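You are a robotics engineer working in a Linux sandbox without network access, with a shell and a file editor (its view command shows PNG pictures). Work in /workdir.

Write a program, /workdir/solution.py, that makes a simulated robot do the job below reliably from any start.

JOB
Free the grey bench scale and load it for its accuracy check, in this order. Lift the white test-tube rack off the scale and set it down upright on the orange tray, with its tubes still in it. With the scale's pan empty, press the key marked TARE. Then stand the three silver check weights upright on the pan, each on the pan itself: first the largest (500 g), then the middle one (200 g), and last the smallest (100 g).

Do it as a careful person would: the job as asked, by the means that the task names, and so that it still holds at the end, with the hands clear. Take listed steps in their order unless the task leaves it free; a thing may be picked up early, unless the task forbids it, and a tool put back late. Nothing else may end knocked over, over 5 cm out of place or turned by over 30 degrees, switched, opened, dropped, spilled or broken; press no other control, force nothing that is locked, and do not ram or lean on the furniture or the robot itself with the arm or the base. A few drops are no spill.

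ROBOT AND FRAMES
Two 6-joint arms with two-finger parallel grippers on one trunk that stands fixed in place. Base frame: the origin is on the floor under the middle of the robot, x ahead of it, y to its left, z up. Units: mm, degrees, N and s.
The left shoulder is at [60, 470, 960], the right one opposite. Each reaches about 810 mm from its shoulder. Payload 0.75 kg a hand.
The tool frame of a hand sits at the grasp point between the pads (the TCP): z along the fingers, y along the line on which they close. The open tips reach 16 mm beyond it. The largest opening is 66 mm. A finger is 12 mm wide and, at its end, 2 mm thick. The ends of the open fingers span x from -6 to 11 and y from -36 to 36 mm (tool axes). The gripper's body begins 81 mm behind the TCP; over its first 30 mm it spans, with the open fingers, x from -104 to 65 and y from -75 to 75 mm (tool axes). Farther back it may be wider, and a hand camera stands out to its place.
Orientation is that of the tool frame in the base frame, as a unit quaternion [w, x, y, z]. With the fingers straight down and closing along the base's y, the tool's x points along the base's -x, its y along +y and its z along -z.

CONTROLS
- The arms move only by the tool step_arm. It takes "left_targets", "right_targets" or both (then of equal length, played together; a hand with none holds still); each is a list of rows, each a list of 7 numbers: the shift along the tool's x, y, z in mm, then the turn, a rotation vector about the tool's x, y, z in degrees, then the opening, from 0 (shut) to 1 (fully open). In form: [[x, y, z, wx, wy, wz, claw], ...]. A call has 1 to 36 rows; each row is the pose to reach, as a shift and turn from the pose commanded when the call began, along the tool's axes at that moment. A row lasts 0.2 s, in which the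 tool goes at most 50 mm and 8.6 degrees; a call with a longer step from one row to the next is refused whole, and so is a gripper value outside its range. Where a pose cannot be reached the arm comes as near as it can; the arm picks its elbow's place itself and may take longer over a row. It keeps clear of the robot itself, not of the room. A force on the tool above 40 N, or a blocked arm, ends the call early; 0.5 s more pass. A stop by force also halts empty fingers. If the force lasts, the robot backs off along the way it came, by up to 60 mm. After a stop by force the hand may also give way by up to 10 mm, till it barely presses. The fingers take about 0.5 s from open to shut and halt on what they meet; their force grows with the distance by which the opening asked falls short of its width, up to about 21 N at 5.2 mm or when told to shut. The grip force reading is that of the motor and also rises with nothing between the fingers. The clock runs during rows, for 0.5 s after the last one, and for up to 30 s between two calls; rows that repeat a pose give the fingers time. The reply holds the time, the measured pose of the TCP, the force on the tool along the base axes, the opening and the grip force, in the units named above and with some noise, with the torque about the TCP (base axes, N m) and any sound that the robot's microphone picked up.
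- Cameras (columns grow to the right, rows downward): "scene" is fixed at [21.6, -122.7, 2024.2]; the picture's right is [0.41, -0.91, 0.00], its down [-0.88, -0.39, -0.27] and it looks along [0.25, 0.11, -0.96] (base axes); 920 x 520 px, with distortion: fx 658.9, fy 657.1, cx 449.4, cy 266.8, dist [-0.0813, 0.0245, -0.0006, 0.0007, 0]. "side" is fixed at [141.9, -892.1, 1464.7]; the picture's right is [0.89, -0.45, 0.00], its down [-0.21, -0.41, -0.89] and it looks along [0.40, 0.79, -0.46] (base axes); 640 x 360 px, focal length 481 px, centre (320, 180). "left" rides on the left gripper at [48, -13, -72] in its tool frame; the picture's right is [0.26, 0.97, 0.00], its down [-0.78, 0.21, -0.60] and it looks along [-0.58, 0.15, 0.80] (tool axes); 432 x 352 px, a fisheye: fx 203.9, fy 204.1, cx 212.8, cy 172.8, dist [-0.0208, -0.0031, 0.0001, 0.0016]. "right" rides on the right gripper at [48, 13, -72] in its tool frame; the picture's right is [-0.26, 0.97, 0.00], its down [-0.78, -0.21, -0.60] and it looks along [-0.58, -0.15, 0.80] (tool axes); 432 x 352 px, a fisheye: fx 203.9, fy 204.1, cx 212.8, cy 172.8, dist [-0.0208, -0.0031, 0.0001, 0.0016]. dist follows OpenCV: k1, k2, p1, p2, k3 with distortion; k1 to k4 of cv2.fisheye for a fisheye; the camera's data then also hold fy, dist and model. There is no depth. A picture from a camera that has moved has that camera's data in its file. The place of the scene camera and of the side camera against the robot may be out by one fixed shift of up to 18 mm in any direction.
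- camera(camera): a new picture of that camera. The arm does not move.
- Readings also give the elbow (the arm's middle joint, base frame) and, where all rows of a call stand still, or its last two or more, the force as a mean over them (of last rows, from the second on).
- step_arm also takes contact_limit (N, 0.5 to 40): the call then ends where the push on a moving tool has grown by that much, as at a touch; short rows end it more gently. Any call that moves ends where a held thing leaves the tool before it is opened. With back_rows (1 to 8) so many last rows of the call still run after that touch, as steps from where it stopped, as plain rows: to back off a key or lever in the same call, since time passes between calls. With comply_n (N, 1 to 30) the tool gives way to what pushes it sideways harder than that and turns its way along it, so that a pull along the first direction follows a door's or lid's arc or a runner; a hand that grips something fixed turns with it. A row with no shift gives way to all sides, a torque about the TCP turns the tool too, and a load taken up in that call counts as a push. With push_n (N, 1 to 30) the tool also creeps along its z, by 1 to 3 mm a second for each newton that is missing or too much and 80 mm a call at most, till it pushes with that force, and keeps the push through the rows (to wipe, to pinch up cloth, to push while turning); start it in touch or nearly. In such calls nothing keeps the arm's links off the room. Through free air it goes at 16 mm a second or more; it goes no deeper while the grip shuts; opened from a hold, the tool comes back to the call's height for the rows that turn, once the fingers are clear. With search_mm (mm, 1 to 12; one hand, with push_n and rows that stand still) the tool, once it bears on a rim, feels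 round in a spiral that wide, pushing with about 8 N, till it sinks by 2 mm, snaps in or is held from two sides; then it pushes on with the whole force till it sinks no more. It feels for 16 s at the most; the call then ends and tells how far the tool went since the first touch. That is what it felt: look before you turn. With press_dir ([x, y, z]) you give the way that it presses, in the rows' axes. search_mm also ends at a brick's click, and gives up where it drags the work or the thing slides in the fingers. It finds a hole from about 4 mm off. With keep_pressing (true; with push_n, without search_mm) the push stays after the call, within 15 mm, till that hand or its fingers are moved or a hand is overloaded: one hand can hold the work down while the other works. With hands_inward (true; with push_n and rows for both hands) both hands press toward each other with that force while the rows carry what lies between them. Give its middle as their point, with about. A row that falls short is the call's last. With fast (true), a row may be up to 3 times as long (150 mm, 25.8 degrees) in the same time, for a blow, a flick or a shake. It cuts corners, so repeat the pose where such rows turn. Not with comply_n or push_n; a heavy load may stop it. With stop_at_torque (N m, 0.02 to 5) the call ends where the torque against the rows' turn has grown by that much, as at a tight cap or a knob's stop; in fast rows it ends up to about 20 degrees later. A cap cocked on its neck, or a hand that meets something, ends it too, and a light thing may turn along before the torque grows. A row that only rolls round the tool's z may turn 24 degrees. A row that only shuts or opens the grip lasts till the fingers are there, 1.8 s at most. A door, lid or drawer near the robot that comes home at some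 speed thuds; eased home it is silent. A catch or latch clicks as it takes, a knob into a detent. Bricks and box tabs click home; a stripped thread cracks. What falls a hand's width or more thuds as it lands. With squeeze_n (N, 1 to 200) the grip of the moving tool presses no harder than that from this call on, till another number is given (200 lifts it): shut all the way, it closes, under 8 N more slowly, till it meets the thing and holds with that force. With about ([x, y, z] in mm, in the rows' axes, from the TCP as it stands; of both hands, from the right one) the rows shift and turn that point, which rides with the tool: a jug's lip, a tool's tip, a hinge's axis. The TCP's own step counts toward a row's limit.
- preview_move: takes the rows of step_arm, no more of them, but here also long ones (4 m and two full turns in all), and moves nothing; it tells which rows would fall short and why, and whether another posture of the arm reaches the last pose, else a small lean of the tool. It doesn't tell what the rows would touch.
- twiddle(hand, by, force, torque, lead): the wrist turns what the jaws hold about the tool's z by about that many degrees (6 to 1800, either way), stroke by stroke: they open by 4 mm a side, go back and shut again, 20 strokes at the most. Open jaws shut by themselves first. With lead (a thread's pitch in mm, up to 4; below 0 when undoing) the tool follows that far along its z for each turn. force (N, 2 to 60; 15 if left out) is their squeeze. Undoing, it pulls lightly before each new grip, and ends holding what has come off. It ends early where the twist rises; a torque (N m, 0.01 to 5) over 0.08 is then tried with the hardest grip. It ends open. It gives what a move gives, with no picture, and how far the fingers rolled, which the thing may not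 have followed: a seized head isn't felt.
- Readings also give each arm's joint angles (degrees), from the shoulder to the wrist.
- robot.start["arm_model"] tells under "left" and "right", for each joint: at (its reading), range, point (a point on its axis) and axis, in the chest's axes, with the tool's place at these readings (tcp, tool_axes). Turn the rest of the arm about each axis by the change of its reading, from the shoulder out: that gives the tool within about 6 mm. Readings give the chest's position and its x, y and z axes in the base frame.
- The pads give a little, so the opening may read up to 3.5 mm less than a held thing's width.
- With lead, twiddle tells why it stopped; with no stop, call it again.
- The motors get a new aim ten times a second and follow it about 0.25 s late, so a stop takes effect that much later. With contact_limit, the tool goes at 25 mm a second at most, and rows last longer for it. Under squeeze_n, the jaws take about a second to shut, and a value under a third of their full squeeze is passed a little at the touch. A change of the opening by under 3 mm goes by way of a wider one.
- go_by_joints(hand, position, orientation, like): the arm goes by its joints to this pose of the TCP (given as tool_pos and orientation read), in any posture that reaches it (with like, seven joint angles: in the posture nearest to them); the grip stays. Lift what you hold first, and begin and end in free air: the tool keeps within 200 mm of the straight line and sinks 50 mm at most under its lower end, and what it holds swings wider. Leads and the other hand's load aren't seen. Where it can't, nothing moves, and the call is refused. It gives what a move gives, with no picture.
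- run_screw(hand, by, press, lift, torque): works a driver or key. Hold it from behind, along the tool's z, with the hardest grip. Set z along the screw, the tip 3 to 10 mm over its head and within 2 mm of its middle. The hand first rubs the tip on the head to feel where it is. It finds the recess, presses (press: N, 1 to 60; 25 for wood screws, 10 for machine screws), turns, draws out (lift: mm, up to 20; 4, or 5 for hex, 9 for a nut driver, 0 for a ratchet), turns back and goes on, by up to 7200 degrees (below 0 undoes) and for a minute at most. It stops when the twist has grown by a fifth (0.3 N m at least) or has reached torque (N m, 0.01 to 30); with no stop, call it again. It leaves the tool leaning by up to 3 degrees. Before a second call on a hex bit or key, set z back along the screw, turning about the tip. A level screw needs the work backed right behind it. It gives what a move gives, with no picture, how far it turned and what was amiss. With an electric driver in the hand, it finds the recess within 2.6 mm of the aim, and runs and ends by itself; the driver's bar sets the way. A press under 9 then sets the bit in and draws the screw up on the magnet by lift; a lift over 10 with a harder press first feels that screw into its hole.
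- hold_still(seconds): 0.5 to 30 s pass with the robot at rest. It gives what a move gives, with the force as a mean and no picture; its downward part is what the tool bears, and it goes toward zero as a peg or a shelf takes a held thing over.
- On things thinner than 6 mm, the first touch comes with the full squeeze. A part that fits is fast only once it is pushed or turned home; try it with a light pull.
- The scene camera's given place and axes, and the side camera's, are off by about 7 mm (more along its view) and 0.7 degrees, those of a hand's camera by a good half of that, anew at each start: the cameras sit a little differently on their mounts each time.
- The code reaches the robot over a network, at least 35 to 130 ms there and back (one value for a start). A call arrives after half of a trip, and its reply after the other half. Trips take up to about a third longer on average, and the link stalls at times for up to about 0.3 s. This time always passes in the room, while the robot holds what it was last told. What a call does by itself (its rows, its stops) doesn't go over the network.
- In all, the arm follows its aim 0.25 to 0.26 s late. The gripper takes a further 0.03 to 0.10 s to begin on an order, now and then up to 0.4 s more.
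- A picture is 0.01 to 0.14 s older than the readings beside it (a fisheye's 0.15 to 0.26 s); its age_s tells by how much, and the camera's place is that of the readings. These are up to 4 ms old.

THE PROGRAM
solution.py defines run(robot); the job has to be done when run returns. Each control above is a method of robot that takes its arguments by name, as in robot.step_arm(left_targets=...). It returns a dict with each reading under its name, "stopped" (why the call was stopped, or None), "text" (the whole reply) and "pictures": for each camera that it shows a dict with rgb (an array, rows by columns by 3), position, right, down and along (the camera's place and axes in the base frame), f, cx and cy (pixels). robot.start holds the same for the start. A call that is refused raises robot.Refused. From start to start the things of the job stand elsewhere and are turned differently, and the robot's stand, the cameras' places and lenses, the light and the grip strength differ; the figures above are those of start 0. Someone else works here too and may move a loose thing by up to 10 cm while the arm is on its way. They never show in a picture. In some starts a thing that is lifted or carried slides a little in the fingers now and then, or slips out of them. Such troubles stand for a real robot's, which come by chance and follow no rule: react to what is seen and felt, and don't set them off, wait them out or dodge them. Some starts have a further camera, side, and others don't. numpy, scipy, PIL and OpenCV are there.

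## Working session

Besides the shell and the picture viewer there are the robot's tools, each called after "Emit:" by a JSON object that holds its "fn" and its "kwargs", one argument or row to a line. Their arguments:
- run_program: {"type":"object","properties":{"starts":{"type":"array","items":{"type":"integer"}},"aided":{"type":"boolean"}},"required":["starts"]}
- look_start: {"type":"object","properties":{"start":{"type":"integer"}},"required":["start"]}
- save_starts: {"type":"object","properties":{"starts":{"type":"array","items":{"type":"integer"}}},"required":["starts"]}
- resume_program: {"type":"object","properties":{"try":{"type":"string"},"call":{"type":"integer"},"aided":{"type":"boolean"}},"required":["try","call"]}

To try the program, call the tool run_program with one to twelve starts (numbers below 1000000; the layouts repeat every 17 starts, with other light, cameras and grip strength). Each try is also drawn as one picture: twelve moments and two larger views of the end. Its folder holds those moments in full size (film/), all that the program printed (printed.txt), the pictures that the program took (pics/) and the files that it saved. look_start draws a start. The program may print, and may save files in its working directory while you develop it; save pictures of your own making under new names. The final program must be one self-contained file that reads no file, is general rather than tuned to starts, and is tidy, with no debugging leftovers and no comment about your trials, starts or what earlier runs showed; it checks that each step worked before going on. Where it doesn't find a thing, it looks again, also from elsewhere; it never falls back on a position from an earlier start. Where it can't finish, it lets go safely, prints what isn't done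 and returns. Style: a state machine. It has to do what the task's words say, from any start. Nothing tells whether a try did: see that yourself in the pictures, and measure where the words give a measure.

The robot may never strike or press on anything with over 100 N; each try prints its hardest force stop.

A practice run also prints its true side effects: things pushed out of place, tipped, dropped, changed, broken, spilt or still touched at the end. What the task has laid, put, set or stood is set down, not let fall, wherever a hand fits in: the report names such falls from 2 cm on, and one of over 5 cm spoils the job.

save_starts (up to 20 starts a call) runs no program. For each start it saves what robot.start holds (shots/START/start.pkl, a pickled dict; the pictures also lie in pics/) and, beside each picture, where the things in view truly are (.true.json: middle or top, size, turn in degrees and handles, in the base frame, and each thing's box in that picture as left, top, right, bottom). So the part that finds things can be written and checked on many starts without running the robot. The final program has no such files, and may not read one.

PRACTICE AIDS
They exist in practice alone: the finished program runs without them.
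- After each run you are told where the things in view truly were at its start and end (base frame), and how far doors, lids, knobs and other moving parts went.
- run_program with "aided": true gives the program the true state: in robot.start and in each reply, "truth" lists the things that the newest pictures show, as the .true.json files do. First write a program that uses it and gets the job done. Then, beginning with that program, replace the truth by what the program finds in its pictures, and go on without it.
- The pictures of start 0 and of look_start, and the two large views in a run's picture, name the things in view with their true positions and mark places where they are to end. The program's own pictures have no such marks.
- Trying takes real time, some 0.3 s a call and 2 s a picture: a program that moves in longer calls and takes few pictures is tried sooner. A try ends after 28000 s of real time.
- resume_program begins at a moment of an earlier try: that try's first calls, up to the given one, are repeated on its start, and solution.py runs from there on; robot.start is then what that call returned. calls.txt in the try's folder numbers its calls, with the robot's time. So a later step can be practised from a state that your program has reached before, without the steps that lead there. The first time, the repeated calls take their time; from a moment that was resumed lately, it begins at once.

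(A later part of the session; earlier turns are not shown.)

Emit:
{"fn": "run_program", "kwargs": {
  "starts": [70,66,98,101,102,103,104,105,106,107,108,109],
  "aided": true
}}

```text
start 70: the program ran to its end; ended at 802 s after 385 calls; force stops 0; side effects: none; picture: runs/026_start70/film.png
truly, at the start (base frame, mm): test-tube rack middle [460.0, -214.0, 997.0], turned -180.0 degrees; orange tray middle [484.0, 168.0, 859.0], turned 94.0 degrees; tare key middle [250.0, -283.0, 902.0], slid to -0.0 (shut 0.0, open 2.0); large check weight middle [398.0, -549.0, 884.0], turned -111.0 degrees; scale pan top [430.0, -214.0, 961.0], turned -90.0 degrees; middle check weight middle [455.0, -481.0, 875.0], turned 35.0 degrees; small check weight middle [294.0, 75.0, 870.0], turned 45.0 degrees; tube cap middle [408.0, -244.0, 1079.0], turned -133.0 degrees; tube cap middle [450.0, -323.0, 1079.0], turned -135.0 degrees; empty tube middle [408.0, -244.0, 1024.0], turned -133.0 degrees; waste tube middle [450.0, -323.0, 1024.0], turned -135.0 degrees; tube cap middle [450.0, -204.0, 1079.0], turned 152.0 degrees; tube cap middle [491.0, -264.0, 1079.0], turned 134.0 degrees; empty tube middle [450.0, -204.0, 1024.0], turned 152.0 degrees; balance tube middle [491.0, -264.0, 1024.0], turned 134.0 degrees; tube cap middle [512.0, -204.0, 1079.0], turned 130.0 degrees
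truly, at the end (base frame, mm): test-tube rack middle [489.0, 168.0, 889.0], turned -86.0 degrees; orange tray middle [484.0, 168.0, 859.0], turned 94.0 degrees; tare key middle [250.0, -283.0, 902.0], slid to -0.0 (shut 0.0, open 2.0); large check weight middle [450.0, -301.0, 996.0], turned -88.0 degrees; scale pan top [430.0, -214.0, 961.0], turned -90.0 degrees; middle check weight middle [370.0, -301.0, 987.0], turned 12.0 degrees; small check weight middle [452.0, -164.0, 982.0], turned 23.0 degrees
truly, parts that move: tare key slides from 0 (shut) to 2 (open) mm: -0 at the start, -0 to 1.5 on the way, -0 at the end; scale power key slides from 0 (shut) to 2 (open) mm: -0 at the start, -0 to -0 on the way, -0 at the end; cell light button slides from 0 (shut) to 2 (open) mm: -0 at the start, -0 to -0 on the way, -0 at the end; top drawer slides from 0 (shut) to 475 (open) mm: 0 at the start, 0 to 0 on the way, 0 at the end; second drawer slides from 0 (shut) to 475 (open) mm: 0 at the start, 0 to 0 on the way, 0 at the end
[8] take_rack: the tray is not where it seemed
[304] take_weight: the middle weight is not where it was seen
The scale is tared and loaded.
calls 385

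start 66: the program ran to its end; ended at 666 s after 320 calls; force stops 0; side effects: none; picture: runs/026_start66/film.png
truly, at the start (base frame, mm): test-tube rack middle [510.0, 188.0, 997.0], turned -180.0 degrees; orange tray middle [528.0, 528.0, 859.0], turned -173.0 degrees; tare key middle [300.0, 119.0, 902.0], slid to -0.0 (shut 0.0, open 2.0); large check weight middle [316.0, -2.0, 884.0], turned 95.0 degrees; scale pan top [480.0, 188.0, 961.0], turned -90.0 degrees; middle check weight middle [520.0, -61.0, 875.0], turned -95.0 degrees; small check weight middle [347.0, 501.0, 870.0], turned -78.0 degrees; tube cap middle [458.0, 158.0, 1079.0], turned -133.0 degrees; tube cap middle [500.0, 198.0, 1079.0], turned 152.0 degrees; empty tube middle [458.0, 158.0, 1024.0], turned -133.0 degrees; scale power key middle [300.0, 263.0, 902.0], slid to -0.0 (shut 0.0, open 2.0); empty tube middle [500.0, 198.0, 1024.0], turned 152.0 degrees; tube cap middle [562.0, 198.0, 1079.0], turned 130.0 degrees; tube cap middle [541.0, 138.0, 1079.0], turned 134.0 degrees; tube cap middle [500.0, 79.0, 1079.0], turned -135.0 degrees; empty tube middle [562.0, 198.0, 1024.0], turned 130.0 degrees
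truly, at the end (base frame, mm): test-tube rack middle [527.0, 528.0, 889.0], turned -173.0 degrees; orange tray middle [528.0, 528.0, 859.0], turned -173.0 degrees; tare key middle [300.0, 119.0, 902.0], slid to -0.0 (shut 0.0, open 2.0); large check weight middle [500.0, 97.0, 996.0], turned 73.0 degrees; scale pan top [480.0, 188.0, 961.0], turned -90.0 degrees; middle check weight middle [423.0, 101.0, 987.0], turned -52.0 degrees; small check weight middle [460.0, 187.0, 982.0], turned -123.0 degrees; stirring rod middle [355.0, -650.0, 853.0], turned -84.0 degrees
truly, parts that move: tare key slides from 0 (shut) to 2 (open) mm: -0 at the start, -0 to 1.5 on the way, -0 at the end; scale power key slides from 0 (shut) to 2 (open) mm: -0 at the start, -0 to -0 on the way, -0 at the end; cell light button slides from 0 (shut) to 2 (open) mm: -0 at the start, -0 to -0 on the way, -0 at the end; top drawer slides from 0 (shut) to 475 (open) mm: 0 at the start, 0 to 0 on the way, 0 at the end
[39] carry_rack: the left hand stopped in row 5 (left hand): the held thing left the tool; the commanded pose is now the measured one
[69] take_rack: the rack is no longer in the hand
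The scale is tared and loaded.
calls 320

start 98: the program ran to its end; ended at 525 s after 248 calls; force stops 0; side effects: none; picture: runs/026_start98/film.png
truly, at the start (base frame, mm): test-tube rack middle [541.0, 180.0, 997.0], turned -180.0 degrees; orange tray middle [533.0, 545.0, 859.0], turned 0.0 degrees; tare key middle [331.0, 111.0, 902.0], slid to -0.0 (shut 0.0, open 2.0); large check weight middle [412.0, -110.0, 884.0], turned -66.0 degrees; scale pan top [511.0, 180.0, 961.0], turned -90.0 degrees; middle check weight middle [588.0, -52.0, 875.0], turned -9.0 degrees; small check weight middle [330.0, 436.0, 870.0], turned -9.0 degrees; tube cap middle [489.0, 150.0, 1079.0], turned -133.0 degrees; tube cap middle [531.0, 190.0, 1079.0], turned 152.0 degrees; empty tube middle [489.0, 150.0, 1024.0], turned -133.0 degrees; scale power key middle [331.0, 255.0, 902.0], slid to -0.0 (shut 0.0, open 2.0); empty tube middle [531.0, 190.0, 1024.0], turned 152.0 degrees; stirring rod middle [305.0, -500.0, 853.0], turned -84.0 degrees; tube cap middle [593.0, 190.0, 1079.0], turned 130.0 degrees; tube cap middle [572.0, 130.0, 1079.0], turned 134.0 degrees; tube cap middle [531.0, 71.0, 1079.0], turned -135.0 degrees
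truly, at the end (base frame, mm): test-tube rack middle [533.0, 544.0, 889.0], turned -180.0 degrees; orange tray middle [533.0, 545.0, 859.0], turned 0.0 degrees; tare key middle [331.0, 111.0, 902.0], slid to -0.0 (shut 0.0, open 2.0); large check weight middle [534.0, 179.0, 996.0], turned -46.0 degrees; scale pan top [511.0, 180.0, 961.0], turned -90.0 degrees; middle check weight middle [451.0, 91.0, 987.0], turned -9.0 degrees; small check weight middle [454.0, 180.0, 982.0], turned -32.0 degrees; sponge middle [315.0, -795.0, 866.0]
truly, parts that move: tare key slides from 0 (shut) to 2 (open) mm: -0 at the start, -0 to 1.5 on the way, -0 at the end; scale power key slides from 0 (shut) to 2 (open) mm: -0 at the start, -0 to -0 on the way, -0 at the end; spray bottle trigger turns from 0 (shut) to 20 (open) degrees: -0 at the start, -0 to -0 on the way, -0 at the end; cell light button slides from 0 (shut) to 2 (open) mm: -0 at the start, -0 to -0 on the way, -0 at the end; top drawer slides from 0 (shut) to 475 (open) mm: 0 at the start, 0 to 0 on the way, 0 at the end; second drawer slides from 0 (shut) to 475 (open) mm: 0 at the start, 0 to 0 on the way, 0 at the end; vortex mixer key slides from 0 (shut) to 2 (open) mm: -0 at the start, -0 to -0 on the way, -0 at the end; vortex cup slides from 0 (shut) to 3 (open) mm: -0 at the start, -0 to -0 on the way, -0 at the end
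The scale is tared and loaded.
calls 248

start 101: the program ran to its end; ended at 566 s after 269 calls; force stops 0; side effects: none; picture: runs/026_start101/film.png
truly, at the start (base frame, mm): test-tube rack middle [460.0, -103.0, 997.0], turned 180.0 degrees; orange tray middle [515.0, 253.0, 859.0], turned 174.0 degrees; tare key middle [250.0, -172.0, 902.0], slid to -0.0 (shut 0.0, open 2.0); large check weight middle [476.0, -369.0, 884.0], turned 69.0 degrees; scale pan top [430.0, -103.0, 961.0], turned -90.0 degrees; middle check weight middle [562.0, -425.0, 875.0], turned 101.0 degrees; small check weight middle [288.0, 140.0, 870.0], turned -34.0 degrees; tube cap middle [450.0, -212.0, 1079.0], turned -135.0 degrees; tube cap middle [408.0, -133.0, 1079.0], turned -133.0 degrees; waste tube middle [450.0, -212.0, 1024.0], turned -135.0 degrees; empty tube middle [408.0, -133.0, 1024.0], turned -133.0 degrees; tube cap middle [491.0, -153.0, 1079.0], turned 134.0 degrees; tube cap middle [450.0, -93.0, 1079.0], turned 152.0 degrees; balance tube middle [491.0, -153.0, 1024.0], turned 134.0 degrees; empty tube middle [450.0, -93.0, 1024.0], turned 152.0 degrees; tube cap middle [512.0, -93.0, 1079.0], turned 130.0 degrees
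truly, at the end (base frame, mm): test-tube rack middle [513.0, 249.0, 889.0], turned 175.0 degrees; orange tray middle [515.0, 253.0, 859.0], turned 174.0 degrees; tare key middle [250.0, -172.0, 902.0], slid to -0.0 (shut 0.0, open 2.0); large check weight middle [450.0, -53.0, 996.0], turned 116.0 degrees; scale pan top [430.0, -103.0, 961.0], turned -90.0 degrees; middle check weight middle [449.0, -147.0, 987.0], turned 80.0 degrees; small check weight middle [375.0, -9.0, 982.0], turned -31.0 degrees; stirring rod middle [305.0, -900.0, 853.0], turned -84.0 degrees
truly, parts that move: tare key slides from 0 (shut) to 2 (open) mm: -0 at the start, -0 to 1.5 on the way, -0 at the end; scale power key slides from 0 (shut) to 2 (open) mm: -0 at the start, -0 to -0 on the way, -0 at the end; cell light button slides from 0 (shut) to 2 (open) mm: -0 at the start, -0 to -0 on the way, -0 at the end; top drawer slides from 0 (shut) to 475 (open) mm: 0 at the start, 0 to 0 on the way, 0 at the end
[225] take_weight: the small weight is not where it was seen
The scale is tared and loaded.
calls 269

start 102: the program ran to its end; ended at 562 s after 262 calls; force stops 0; side effects: none; picture: runs/026_start102/film.png
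truly, at the start (base frame, mm): test-tube rack middle [510.0, -158.0, 997.0], turned 180.0 degrees; orange tray middle [508.0, 254.0, 859.0], turned -99.0 degrees; tare key middle [300.0, -227.0, 902.0], slid to -0.0 (shut 0.0, open 2.0); large check weight middle [531.0, -424.0, 884.0], turned -43.0 degrees; scale pan top [480.0, -158.0, 961.0], turned -90.0 degrees; middle check weight middle [611.0, -437.0, 875.0], turned -29.0 degrees; small check weight middle [329.0, 75.0, 870.0], turned -156.0 degrees; tube cap middle [458.0, -188.0, 1079.0], turned -133.0 degrees; tube cap middle [500.0, -267.0, 1079.0], turned -135.0 degrees; empty tube middle [458.0, -188.0, 1024.0], turned -133.0 degrees; waste tube middle [500.0, -267.0, 1024.0], turned -135.0 degrees; tube cap middle [500.0, -148.0, 1079.0], turned 152.0 degrees; tube cap middle [541.0, -208.0, 1079.0], turned 134.0 degrees; empty tube middle [500.0, -148.0, 1024.0], turned 152.0 degrees; balance tube middle [541.0, -208.0, 1024.0], turned 134.0 degrees; tube cap middle [562.0, -148.0, 1079.0], turned 130.0 degrees
truly, at the end (base frame, mm): test-tube rack middle [512.0, 255.0, 889.0], turned -98.0 degrees; orange tray middle [508.0, 254.0, 859.0], turned -99.0 degrees; tare key middle [300.0, -227.0, 902.0], slid to -0.0 (shut 0.0, open 2.0); large check weight middle [419.0, -247.0, 996.0], turned -20.0 degrees; scale pan top [480.0, -158.0, 961.0], turned -90.0 degrees; middle check weight middle [498.0, -67.0, 987.0], turned -27.0 degrees; small check weight middle [460.0, -112.0, 982.0], turned -156.0 degrees
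truly, parts that move: tare key slides from 0 (shut) to 2 (open) mm: -0 at the start, -0 to 1.5 on the way, -0 at the end; scale power key slides from 0 (shut) to 2 (open) mm: -0 at the start, -0 to -0 on the way, -0 at the end; monitor power button slides from 0 (shut) to 2 (open) mm: -0 at the start, -0 to -0 on the way, -0 at the end; cell light button slides from 0 (shut) to 2 (open) mm: -0 at the start, -0 to -0 on the way, -0 at the end; top drawer slides from 0 (shut) to 475 (open) mm: 0 at the start, 0 to 0 on the way, 0 at the end; second drawer slides from 0 (shut) to 475 (open) mm: 0 at the start, 0 to 0 on the way, 0 at the end; vortex mixer key slides from 0 (shut) to 2 (open) mm: -0 at the start, -0 to -0 on the way, -0 at the end; vortex cup slides from 0 (shut) to 3 (open) mm: -0 at the start, -0 to -0 on the way, -0 at the end
[167] take_weight: the middle weight is not where it was seen
The scale is tared and loaded.
calls 262

start 103: the program ran to its end; ended at 579 s after 270 calls; force stops 0; side effects: none; picture: runs/026_start103/film.png
truly, at the start (base frame, mm): test-tube rack middle [460.0, -165.0, 997.0], turned 180.0 degrees; orange tray middle [458.0, 274.0, 859.0], turned -172.0 degrees; tare key middle [250.0, -234.0, 902.0], slid to -0.0 (shut 0.0, open 2.0); large check weight middle [361.0, -480.0, 884.0], turned 101.0 degrees; scale pan top [430.0, -165.0, 961.0], turned -90.0 degrees; middle check weight middle [622.0, -425.0, 875.0], turned 16.0 degrees; small check weight middle [316.0, 68.0, 870.0], turned 95.0 degrees; tube cap middle [408.0, -195.0, 1079.0], turned -133.0 degrees; tube cap middle [450.0, -274.0, 1079.0], turned -135.0 degrees; empty tube middle [408.0, -195.0, 1024.0], turned -133.0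 degrees; waste tube middle [450.0, -274.0, 1024.0], turned -135.0 degrees; tube cap middle [450.0, -155.0, 1079.0], turned 152.0 degrees; tube cap middle [491.0, -215.0, 1079.0], turned 134.0 degrees; empty tube middle [450.0, -155.0, 1024.0], turned 152.0 degrees; balance tube middle [491.0, -215.0, 1024.0], turned 134.0 degrees; tube cap middle [512.0, -155.0, 1079.0], turned 130.0 degrees
truly, at the end (base frame, mm): test-tube rack middle [458.0, 268.0, 889.0], turned -171.0 degrees; orange tray middle [458.0, 274.0, 859.0], turned -172.0 degrees; tare key middle [250.0, -234.0, 902.0], slid to -0.0 (shut 0.0, open 2.0); large check weight middle [452.0, -75.0, 996.0], turned -146.0 degrees; scale pan top [430.0, -165.0, 961.0], turned -90.0 degrees; middle check weight middle [371.0, -73.0, 987.0], turned 84.0 degrees; small check weight middle [453.0, -163.0, 982.0], turned 116.0 degrees; stirring rod middle [305.0, -800.0, 853.0], turned -84.0 degrees
truly, parts that move: tare key slides from 0 (shut) to 2 (open) mm: -0 at the start, -0 to 1.5 on the way, -0 at the end; scale power key slides from 0 (shut) to 2 (open) mm: -0 at the start, -0 to -0 on the way, -0 at the end; cell light button slides from 0 (shut) to 2 (open) mm: -0 at the start, -0 to -0 on the way, -0 at the end; top drawer slides from 0 (shut) to 475 (open) mm: 0 at the start, 0 to 0 on the way, 0 at the end; second drawer slides from 0 (shut) to 475 (open) mm: 0 at the start, 0 to 0 on the way, 0 at the end; vortex mixer key slides from 0 (shut) to 2 (open) mm: -0 at the start, -0 to -0 on the way, -0 at the end; vortex cup slides from 0 (shut) to 3 (open) mm: -0 at the start, -0 to -0 on the way, -0 at the end
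[125] take_weight: the large weight is not where it was seen
The scale is tared and loaded.
calls 270

start 104: the program ran to its end; ended at 549 s after 256 calls; force stops 0; side effects: none; picture: runs/026_start104/film.png
truly, at the start (base frame, mm): test-tube rack middle [460.0, -214.0, 997.0], turned 180.0 degrees; orange tray middle [484.0, 168.0, 859.0], turned 94.0 degrees; tare key middle [250.0, -283.0, 902.0], slid to -0.0 (shut 0.0, open 2.0); large check weight middle [398.0, -549.0, 884.0], turned -111.0 degrees; scale pan top [430.0, -214.0, 961.0], turned -90.0 degrees; middle check weight middle [455.0, -481.0, 875.0], turned 35.0 degrees; small check weight middle [294.0, 75.0, 870.0], turned 45.0 degrees; tube cap middle [408.0, -244.0, 1079.0], turned -133.0 degrees; tube cap middle [450.0, -323.0, 1079.0], turned -135.0 degrees; empty tube middle [408.0, -244.0, 1024.0], turned -133.0 degrees; waste tube middle [450.0, -323.0, 1024.0], turned -135.0 degrees; tube cap middle [450.0, -204.0, 1079.0], turned 152.0 degrees; tube cap middle [491.0, -264.0, 1079.0], turned 134.0 degrees; empty tube middle [450.0, -204.0, 1024.0], turned 152.0 degrees; balance tube middle [491.0, -264.0, 1024.0], turned 134.0 degrees; tube cap middle [512.0, -204.0, 1079.0], turned 130.0 degrees
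truly, at the end (base frame, mm): test-tube rack middle [489.0, 168.0, 889.0], turned -87.0 degrees; orange tray middle [484.0, 168.0, 859.0], turned 94.0 degrees; tare key middle [250.0, -283.0, 902.0], slid to -0.0 (shut 0.0, open 2.0); large check weight middle [448.0, -119.0, 996.0], turned -44.0 degrees; scale pan top [430.0, -214.0, 961.0], turned -90.0 degrees; middle check weight middle [449.0, -299.0, 987.0], turned 58.0 degrees; small check weight middle [411.0, -211.0, 982.0], turned 0.0 degrees
truly, parts that move: tare key slides from 0 (shut) to 2 (open) mm: -0 at the start, -0 to 1.5 on the way, -0 at the end; scale power key slides from 0 (shut) to 2 (open) mm: -0 at the start, -0 to -0 on the way, -0 at the end; monitor power button slides from 0 (shut) to 2 (open) mm: -0 at the start, -0 to -0 on the way, -0 at the end; cell light button slides from 0 (shut) to 2 (open) mm: -0 at the start, -0 to -0 on the way, -0 at the end; top drawer slides from 0 (shut) to 475 (open) mm: 0 at the start, 0 to 0 on the way, 0 at the end; second drawer slides from 0 (shut) to 475 (open) mm: 0 at the start, 0 to 0 on the way, 0 at the end; vortex mixer key slides from 0 (shut) to 2 (open) mm: -0 at the start, -0 to -0 on the way, -0 at the end
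[120] take_weight: the large weight is not where it was seen
The scale is tared and loaded.
calls 256

start 105: the program ran to its end; ended at 508 s after 240 calls; force stops 0; side effects: none; picture: runs/026_start105/film.png
truly, at the start (base frame, mm): test-tube rack middle [460.0, -317.0, 997.0], turned -180.0 degrees; orange tray middle [411.0, 121.0, 859.0], turned 133.0 degrees; tare key middle [250.0, -386.0, 902.0], slid to -0.0 (shut 0.0, open 2.0); large check weight middle [473.0, -532.0, 884.0], turned -72.0 degrees; scale pan top [430.0, -317.0, 961.0], turned -90.0 degrees; middle check weight middle [472.0, -665.0, 875.0], turned 125.0 degrees; small check weight middle [323.0, -133.0, 870.0], turned -1.0 degrees; tube cap middle [408.0, -347.0, 1079.0], turned -133.0 degrees; tube cap middle [450.0, -307.0, 1079.0], turned 152.0 degrees; empty tube middle [408.0, -347.0, 1024.0], turned -133.0 degrees; tube cap middle [450.0, -426.0, 1079.0], turned -135.0 degrees; empty tube middle [450.0, -307.0, 1024.0], turned 152.0 degrees; tube cap middle [491.0, -367.0, 1079.0], turned 134.0 degrees; waste tube middle [450.0, -426.0, 1024.0], turned -135.0 degrees; tube cap middle [512.0, -307.0, 1079.0], turned 130.0 degrees; balance tube middle [491.0, -367.0, 1024.0], turned 134.0 degrees
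truly, at the end (base frame, mm): test-tube rack middle [411.0, 121.0, 889.0], turned 133.0 degrees; orange tray middle [411.0, 121.0, 859.0], turned 133.0 degrees; tare key middle [250.0, -386.0, 902.0], slid to -0.0 (shut 0.0, open 2.0); large check weight middle [451.0, -406.0, 996.0], turned -121.0 degrees; scale pan top [430.0, -317.0, 961.0], turned -90.0 degrees; middle check weight middle [450.0, -271.0, 987.0], turned 176.0 degrees; small check weight middle [374.0, -315.0, 982.0], turned 91.0 degrees; stirring rod middle [305.0, -900.0, 853.0], turned -84.0 degrees
truly, parts that move: tare key slides from 0 (shut) to 2 (open) mm: -0 at the start, -0 to 1.5 on the way, -0 at the end; scale power key slides from 0 (shut) to 2 (open) mm: -0 at the start, -0 to -0 on the way, -0 at the end; cell light button slides from 0 (shut) to 2 (open) mm: -0 at the start, -0 to -0 on the way, -0 at the end; top drawer slides from 0 (shut) to 475 (open) mm: 0 at the start, 0 to 0 on the way, 0 at the end; vortex mixer key slides from 0 (shut) to 2 (open) mm: -0 at the start, -0 to -0 on the way, -0 at the end; second drawer slides from 0 (shut) to 475 (open) mm: 0 at the start, 0 to 0 on the way, 0 at the end; vortex cup slides from 0 (shut) to 3 (open) mm: -0 at the start, -0 to -0 on the way, -0 at the end
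The scale is tared and loaded.
calls 240

start 106: the program ran to its end; ended at 617 s after 282 calls; force stops 0; side effects: none; picture: runs/026_start106/film.png
truly, at the start (base frame, mm): test-tube rack middle [510.0, -320.0, 997.0], turned 180.0 degrees; orange tray middle [514.0, 121.0, 859.0], turned -80.0 degrees; tare key middle [300.0, -389.0, 902.0], slid to -0.0 (shut 0.0, open 2.0); large check weight middle [545.0, -528.0, 884.0], turned -107.0 degrees; scale pan top [480.0, -320.0, 961.0], turned -90.0 degrees; middle check weight middle [644.0, -579.0, 875.0], turned -78.0 degrees; small check weight middle [426.0, -143.0, 870.0], turned 26.0 degrees; tube cap middle [458.0, -350.0, 1079.0], turned -133.0 degrees; tube cap middle [500.0, -310.0, 1079.0], turned 152.0 degrees; empty tube middle [458.0, -350.0, 1024.0], turned -133.0 degrees; empty tube middle [500.0, -310.0, 1024.0], turned 152.0 degrees; tube cap middle [500.0, -429.0, 1079.0], turned -135.0 degrees; tube cap middle [541.0, -370.0, 1079.0], turned 134.0 degrees; scale power key middle [300.0, -245.0, 902.0], slid to -0.0 (shut 0.0, open 2.0); tube cap middle [562.0, -310.0, 1079.0], turned 130.0 degrees; waste tube middle [500.0, -429.0, 1024.0], turned -135.0 degrees
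truly, at the end (base frame, mm): test-tube rack middle [512.0, 124.0, 889.0], turned -79.0 degrees; orange tray middle [514.0, 121.0, 859.0], turned -80.0 degrees; tare key middle [300.0, -389.0, 902.0], slid to -0.0 (shut 0.0, open 2.0); large check weight middle [502.0, -411.0, 996.0], turned -153.0 degrees; scale pan top [480.0, -320.0, 961.0], turned -90.0 degrees; middle check weight middle [500.0, -231.0, 987.0], turned -56.0 degrees; small check weight middle [421.0, -322.0, 982.0], turned 9.0 degrees
truly, parts that move: tare key slides from 0 (shut) to 2 (open) mm: -0 at the start, -0 to 1.5 on the way, -0 at the end; scale power key slides from 0 (shut) to 2 (open) mm: -0 at the start, -0 to -0 on the way, -0 at the end; monitor power button slides from 0 (shut) to 2 (open) mm: -0 at the start, -0 to -0 on the way, -0 at the end; cell light button slides from 0 (shut) to 2 (open) mm: -0 at the start, -0 to -0 on the way, -0 at the end; top drawer slides from 0 (shut) to 475 (open) mm: 0 at the start, 0 to 0 on the way, 0 at the end; vortex mixer key slides from 0 (shut) to 2 (open) mm: -0 at the start, -0 to -0 on the way, -0 at the end
[231] carry_weight: the right hand stopped in row 5 (right hand): the held thing left the tool; the commanded pose is now the measured one
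The scale is tared and loaded.
calls 282

start 107: the program ran to its end; ended at 508 s after 238 calls; force stops 0; side effects: none; picture: runs/026_start107/film.png
truly, at the start (base frame, mm): test-tube rack middle [410.0, -233.0, 997.0], turned -180.0 degrees; orange tray middle [365.0, 227.0, 859.0], turned -148.0 degrees; tare key middle [200.0, -302.0, 902.0], slid to -0.0 (shut 0.0, open 2.0); large check weight middle [290.0, -524.0, 884.0], turned 30.0 degrees; scale pan top [380.0, -233.0, 961.0], turned -90.0 degrees; middle check weight middle [462.0, -574.0, 875.0], turned 119.0 degrees; small check weight middle [372.0, -16.0, 870.0], turned 40.0 degrees; tube cap middle [358.0, -263.0, 1079.0], turned -133.0 degrees; tube cap middle [400.0, -342.0, 1079.0], turned -135.0 degrees; empty tube middle [358.0, -263.0, 1024.0], turned -133.0 degrees; tube cap middle [400.0, -223.0, 1079.0], turned 152.0 degrees; waste tube middle [400.0, -342.0, 1024.0], turned -135.0 degrees; tube cap middle [441.0, -283.0, 1079.0], turned 134.0 degrees; empty tube middle [400.0, -223.0, 1024.0], turned 152.0 degrees; balance tube middle [441.0, -283.0, 1024.0], turned 134.0 degrees; tube cap middle [462.0, -223.0, 1079.0], turned 130.0 degrees
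truly, at the end (base frame, mm): test-tube rack middle [363.0, 226.0, 889.0], turned -148.0 degrees; orange tray middle [365.0, 227.0, 859.0], turned -148.0 degrees; tare key middle [200.0, -302.0, 902.0], slid to -0.0 (shut 0.0, open 2.0); large check weight middle [400.0, -320.0, 996.0], turned 76.0 degrees; scale pan top [380.0, -233.0, 961.0], turned -90.0 degrees; middle check weight middle [398.0, -142.0, 987.0], turned -173.0 degrees; small check weight middle [363.0, -230.0, 982.0], turned 85.0 degrees; stirring rod middle [255.0, -950.0, 853.0], turned -84.0 degrees
truly, parts that move: tare key slides from 0 (shut) to 2 (open) mm: -0 at the start, -0 to 1.5 on the way, -0 at the end; scale power key slides from 0 (shut) to 2 (open) mm: -0 at the start, -0 to -0 on the way, -0 at the end; cell light button slides from 0 (shut) to 2 (open) mm: -0 at the start, -0 to -0 on the way, -0 at the end; top drawer slides from 0 (shut) to 475 (open) mm: 0 at the start, 0 to 0 on the way, 0 at the end; second drawer slides from 0 (shut) to 475 (open) mm: 0 at the start, 0 to 0 on the way, 0 at the end; vortex mixer key slides from 0 (shut) to 2 (open) mm: -0 at the start, -0 to -0 on the way, -0 at the end; vortex cup slides from 0 (shut) to 3 (open) mm: -0 at the start, -0 to -0 on the way, -0 at the end
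The scale is tared and loaded.
calls 238

start 108: the program ran to its end; ended at 532 s after 253 calls; force stops 0; side effects: none; picture: runs/026_start108/film.png
truly, at the start (base frame, mm): test-tube rack middle [510.0, -140.0, 997.0], turned -180.0 degrees; orange tray middle [500.0, 190.0, 859.0], turned 0.0 degrees; tare key middle [300.0, -209.0, 902.0], slid to -0.0 (shut 0.0, open 2.0); large check weight middle [341.0, -362.0, 884.0], turned -48.0 degrees; scale pan top [480.0, -140.0, 961.0], turned -90.0 degrees; middle check weight middle [500.0, -339.0, 875.0], turned -61.0 degrees; small check weight middle [347.0, 122.0, 870.0], turned -149.0 degrees; tube cap middle [458.0, -170.0, 1079.0], turned -133.0 degrees; tube cap middle [500.0, -249.0, 1079.0], turned -135.0 degrees; empty tube middle [458.0, -170.0, 1024.0], turned -133.0 degrees; waste tube middle [500.0, -249.0, 1024.0], turned -135.0 degrees; tube cap middle [500.0, -130.0, 1079.0], turned 152.0 degrees; tube cap middle [541.0, -190.0, 1079.0], turned 134.0 degrees; empty tube middle [500.0, -130.0, 1024.0], turned 152.0 degrees; balance tube middle [541.0, -190.0, 1024.0], turned 134.0 degrees; tube cap middle [562.0, -130.0, 1079.0], turned 130.0 degrees
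truly, at the end (base frame, mm): test-tube rack middle [500.0, 189.0, 889.0], turned -180.0 degrees; orange tray middle [500.0, 190.0, 859.0], turned 0.0 degrees; tare key middle [300.0, -209.0, 902.0], slid to -0.0 (shut 0.0, open 2.0); large check weight middle [505.0, -46.0, 996.0], turned -142.0 degrees; scale pan top [480.0, -140.0, 961.0], turned -90.0 degrees; middle check weight middle [420.0, -47.0, 987.0], turned -84.0 degrees; small check weight middle [502.0, -137.0, 982.0], turned -148.0 degrees; stirring rod middle [355.0, -750.0, 853.0], turned -84.0 degrees
truly, parts that move: tare key slides from 0 (shut) to 2 (open) mm: -0 at the start, -0 to 1.5 on the way, -0 at the end; scale power key slides from 0 (shut) to 2 (open) mm: -0 at the start, -0 to -0 on the way, -0 at the end; cell light button slides from 0 (shut) to 2 (open) mm: -0 at the start, -0 to -0 on the way, -0 at the end; top drawer slides from 0 (shut) to 475 (open) mm: 0 at the start, 0 to 0 on the way, 0 at the end; second drawer slides from 0 (shut) to 475 (open) mm: 0 at the start, 0 to 0 on the way, 0 at the end; vortex mixer key slides from 0 (shut) to 2 (open) mm: -0 at the start, -0 to -0 on the way, -0 at the end
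The scale is tared and loaded.
calls 253

start 109: the program ran to its end; ended at 574 s after 284 calls; force stops 0; side effects: none; picture: runs/026_start109/film.png
truly, at the start (base frame, mm): test-tube rack middle [510.0, -252.0, 997.0], turned 180.0 degrees; orange tray middle [560.0, 193.0, 859.0], turned 166.0 degrees; tare key middle [300.0, -321.0, 902.0], slid to -0.0 (shut 0.0, open 2.0); large check weight middle [540.0, -528.0, 884.0], turned 90.0 degrees; scale pan top [480.0, -252.0, 961.0], turned -90.0 degrees; middle check weight middle [651.0, -512.0, 875.0], turned 103.0 degrees; small check weight middle [320.0, 75.0, 870.0], turned -145.0 degrees; tube cap middle [458.0, -282.0, 1079.0], turned -133.0 degrees; empty tube middle [458.0, -282.0, 1024.0], turned -133.0 degrees; tube cap middle [500.0, -361.0, 1079.0], turned -135.0 degrees; tube cap middle [500.0, -242.0, 1079.0], turned 152.0 degrees; waste tube middle [500.0, -361.0, 1024.0], turned -135.0 degrees; tube cap middle [541.0, -302.0, 1079.0], turned 134.0 degrees; empty tube middle [500.0, -242.0, 1024.0], turned 152.0 degrees; tube cap middle [562.0, -242.0, 1079.0], turned 130.0 degrees; balance tube middle [541.0, -302.0, 1024.0], turned 134.0 degrees
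truly, at the end (base frame, mm): test-tube rack middle [557.0, 192.0, 889.0], turned 167.0 degrees; orange tray middle [560.0, 193.0, 859.0], turned 166.0 degrees; tare key middle [300.0, -321.0, 902.0], slid to -0.0 (shut 0.0, open 2.0); large check weight middle [500.0, -339.0, 996.0], turned 114.0 degrees; scale pan top [480.0, -252.0, 961.0], turned -90.0 degrees; middle check weight middle [501.0, -160.0, 987.0], turned 127.0 degrees; small check weight middle [462.0, -250.0, 982.0], turned -167.0 degrees; stirring rod middle [355.0, -800.0, 853.0], turned -84.0 degrees
truly, parts that move: tare key slides from 0 (shut) to 2 (open) mm: -0 at the start, -0 to 1.5 on the way, -0 at the end; scale power key slides from 0 (shut) to 2 (open) mm: -0 at the start, -0 to -0 on the way, -0 at the end; cell light button slides from 0 (shut) to 2 (open) mm: -0 at the start, -0 to -0 on the way, -0 at the end; top drawer slides from 0 (shut) to 475 (open) mm: 0 at the start, 0 to 0 on the way, 0 at the end; vortex mixer key slides from 0 (shut) to 2 (open) mm: -0 at the start, -0 to -0 on the way, -0 at the end; vortex cup slides from 0 (shut) to 3 (open) mm: -0 at the start, -0 to -0 on the way, -0 at the end; second drawer slides from 0 (shut) to 475 (open) mm: 0 at the start, 0 to 0 on the way, 0 at the end
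[241] carry_weight: the right hand stopped in row 4 (right hand): the held thing left the tool; the commanded pose is now the measured one
The scale is tared and loaded.
calls 284
```

```bash
cd /workdir; ls; ls dev dev/parts; wc -l dev/parts/*.py; cat dev/cfg.json
```

```text
dev
pics
runs
shots
solution.py
start0
dev:
__pycache__
a.png
aided.py
an1.py
an2.py
an3.py
an4.py
b.png
calib.py
cam.py
cfg.json
ed.py
err.pkl
err.txt
err2.pkl
feas.pkl
fing.pkl
fing.py
fing2.py
fitrack.py
fric.pkl
green.py
handm.py
logs.py
lying.pkl
lying_fit.pkl
m0.png
m1.png
m2.png
main.py
main_020.py
main_021.py
main_023.py
mk.sh
mont.py
o0.txt
o1.txt
parts
rect.py
solution_wrap.py
summ.py
t_53.py
t_55.py
t_55b.py
t_61.py
t_61b.py
t_61c.py
t_64.py
t_64b.py
t_9.py
t_blind.py
t_cal.py
t_cal2.py
t_dr.py
t_ev.py
t_feel.py
t_find.py
t_fr.py
t_fric.py
t_fric2.py
t_fric3.py
t_fric4.py
t_ft.py
t_h3.py
t_h4.py
t_h5.py
t_hand.py
t_ldir.py
t_lds.py
t_lie.py
t_lift.py
t_look.py
t_ly2.py
t_nr.py
t_nw.py
t_plan.py
t_plan2.py
t_plan3.py
t_plan4.py
t_plan5.py
t_pn.py
t_pr.py
t_rack.py
t_rank.py
t_rt.py
t_sc.py
t_scene.py
t_sw.py
t_sweep.py
t_tr.py
t_tray.py
t_ty.py
t_ty2.py
t_ty3.py
t_ty4.py
t_ty5.py
t_wcal.py
t_wh4.py
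t_whand.py
t_ws4.py
t_wscene.py
t_wscene2.py
t_wscene3.py
wrap.py
x.py

dev/parts:
a_base.py
b_fingers.py
c_rack.py
d_arm.py
e_hand.py
m_plan.py
n_room.py
o_find.py
p_moves.py
r_job.py
  249 dev/parts/a_base.py
   58 dev/parts/b_fingers.py
  153 dev/parts/c_rack.py
   51 dev/parts/d_arm.py
  192 dev/parts/e_hand.py
  138 dev/parts/m_plan.py
  119 dev/parts/n_room.py
  212 dev/parts/o_find.py
  209 dev/parts/p_moves.py
  559 dev/parts/r_job.py
 1940 total
{}
```

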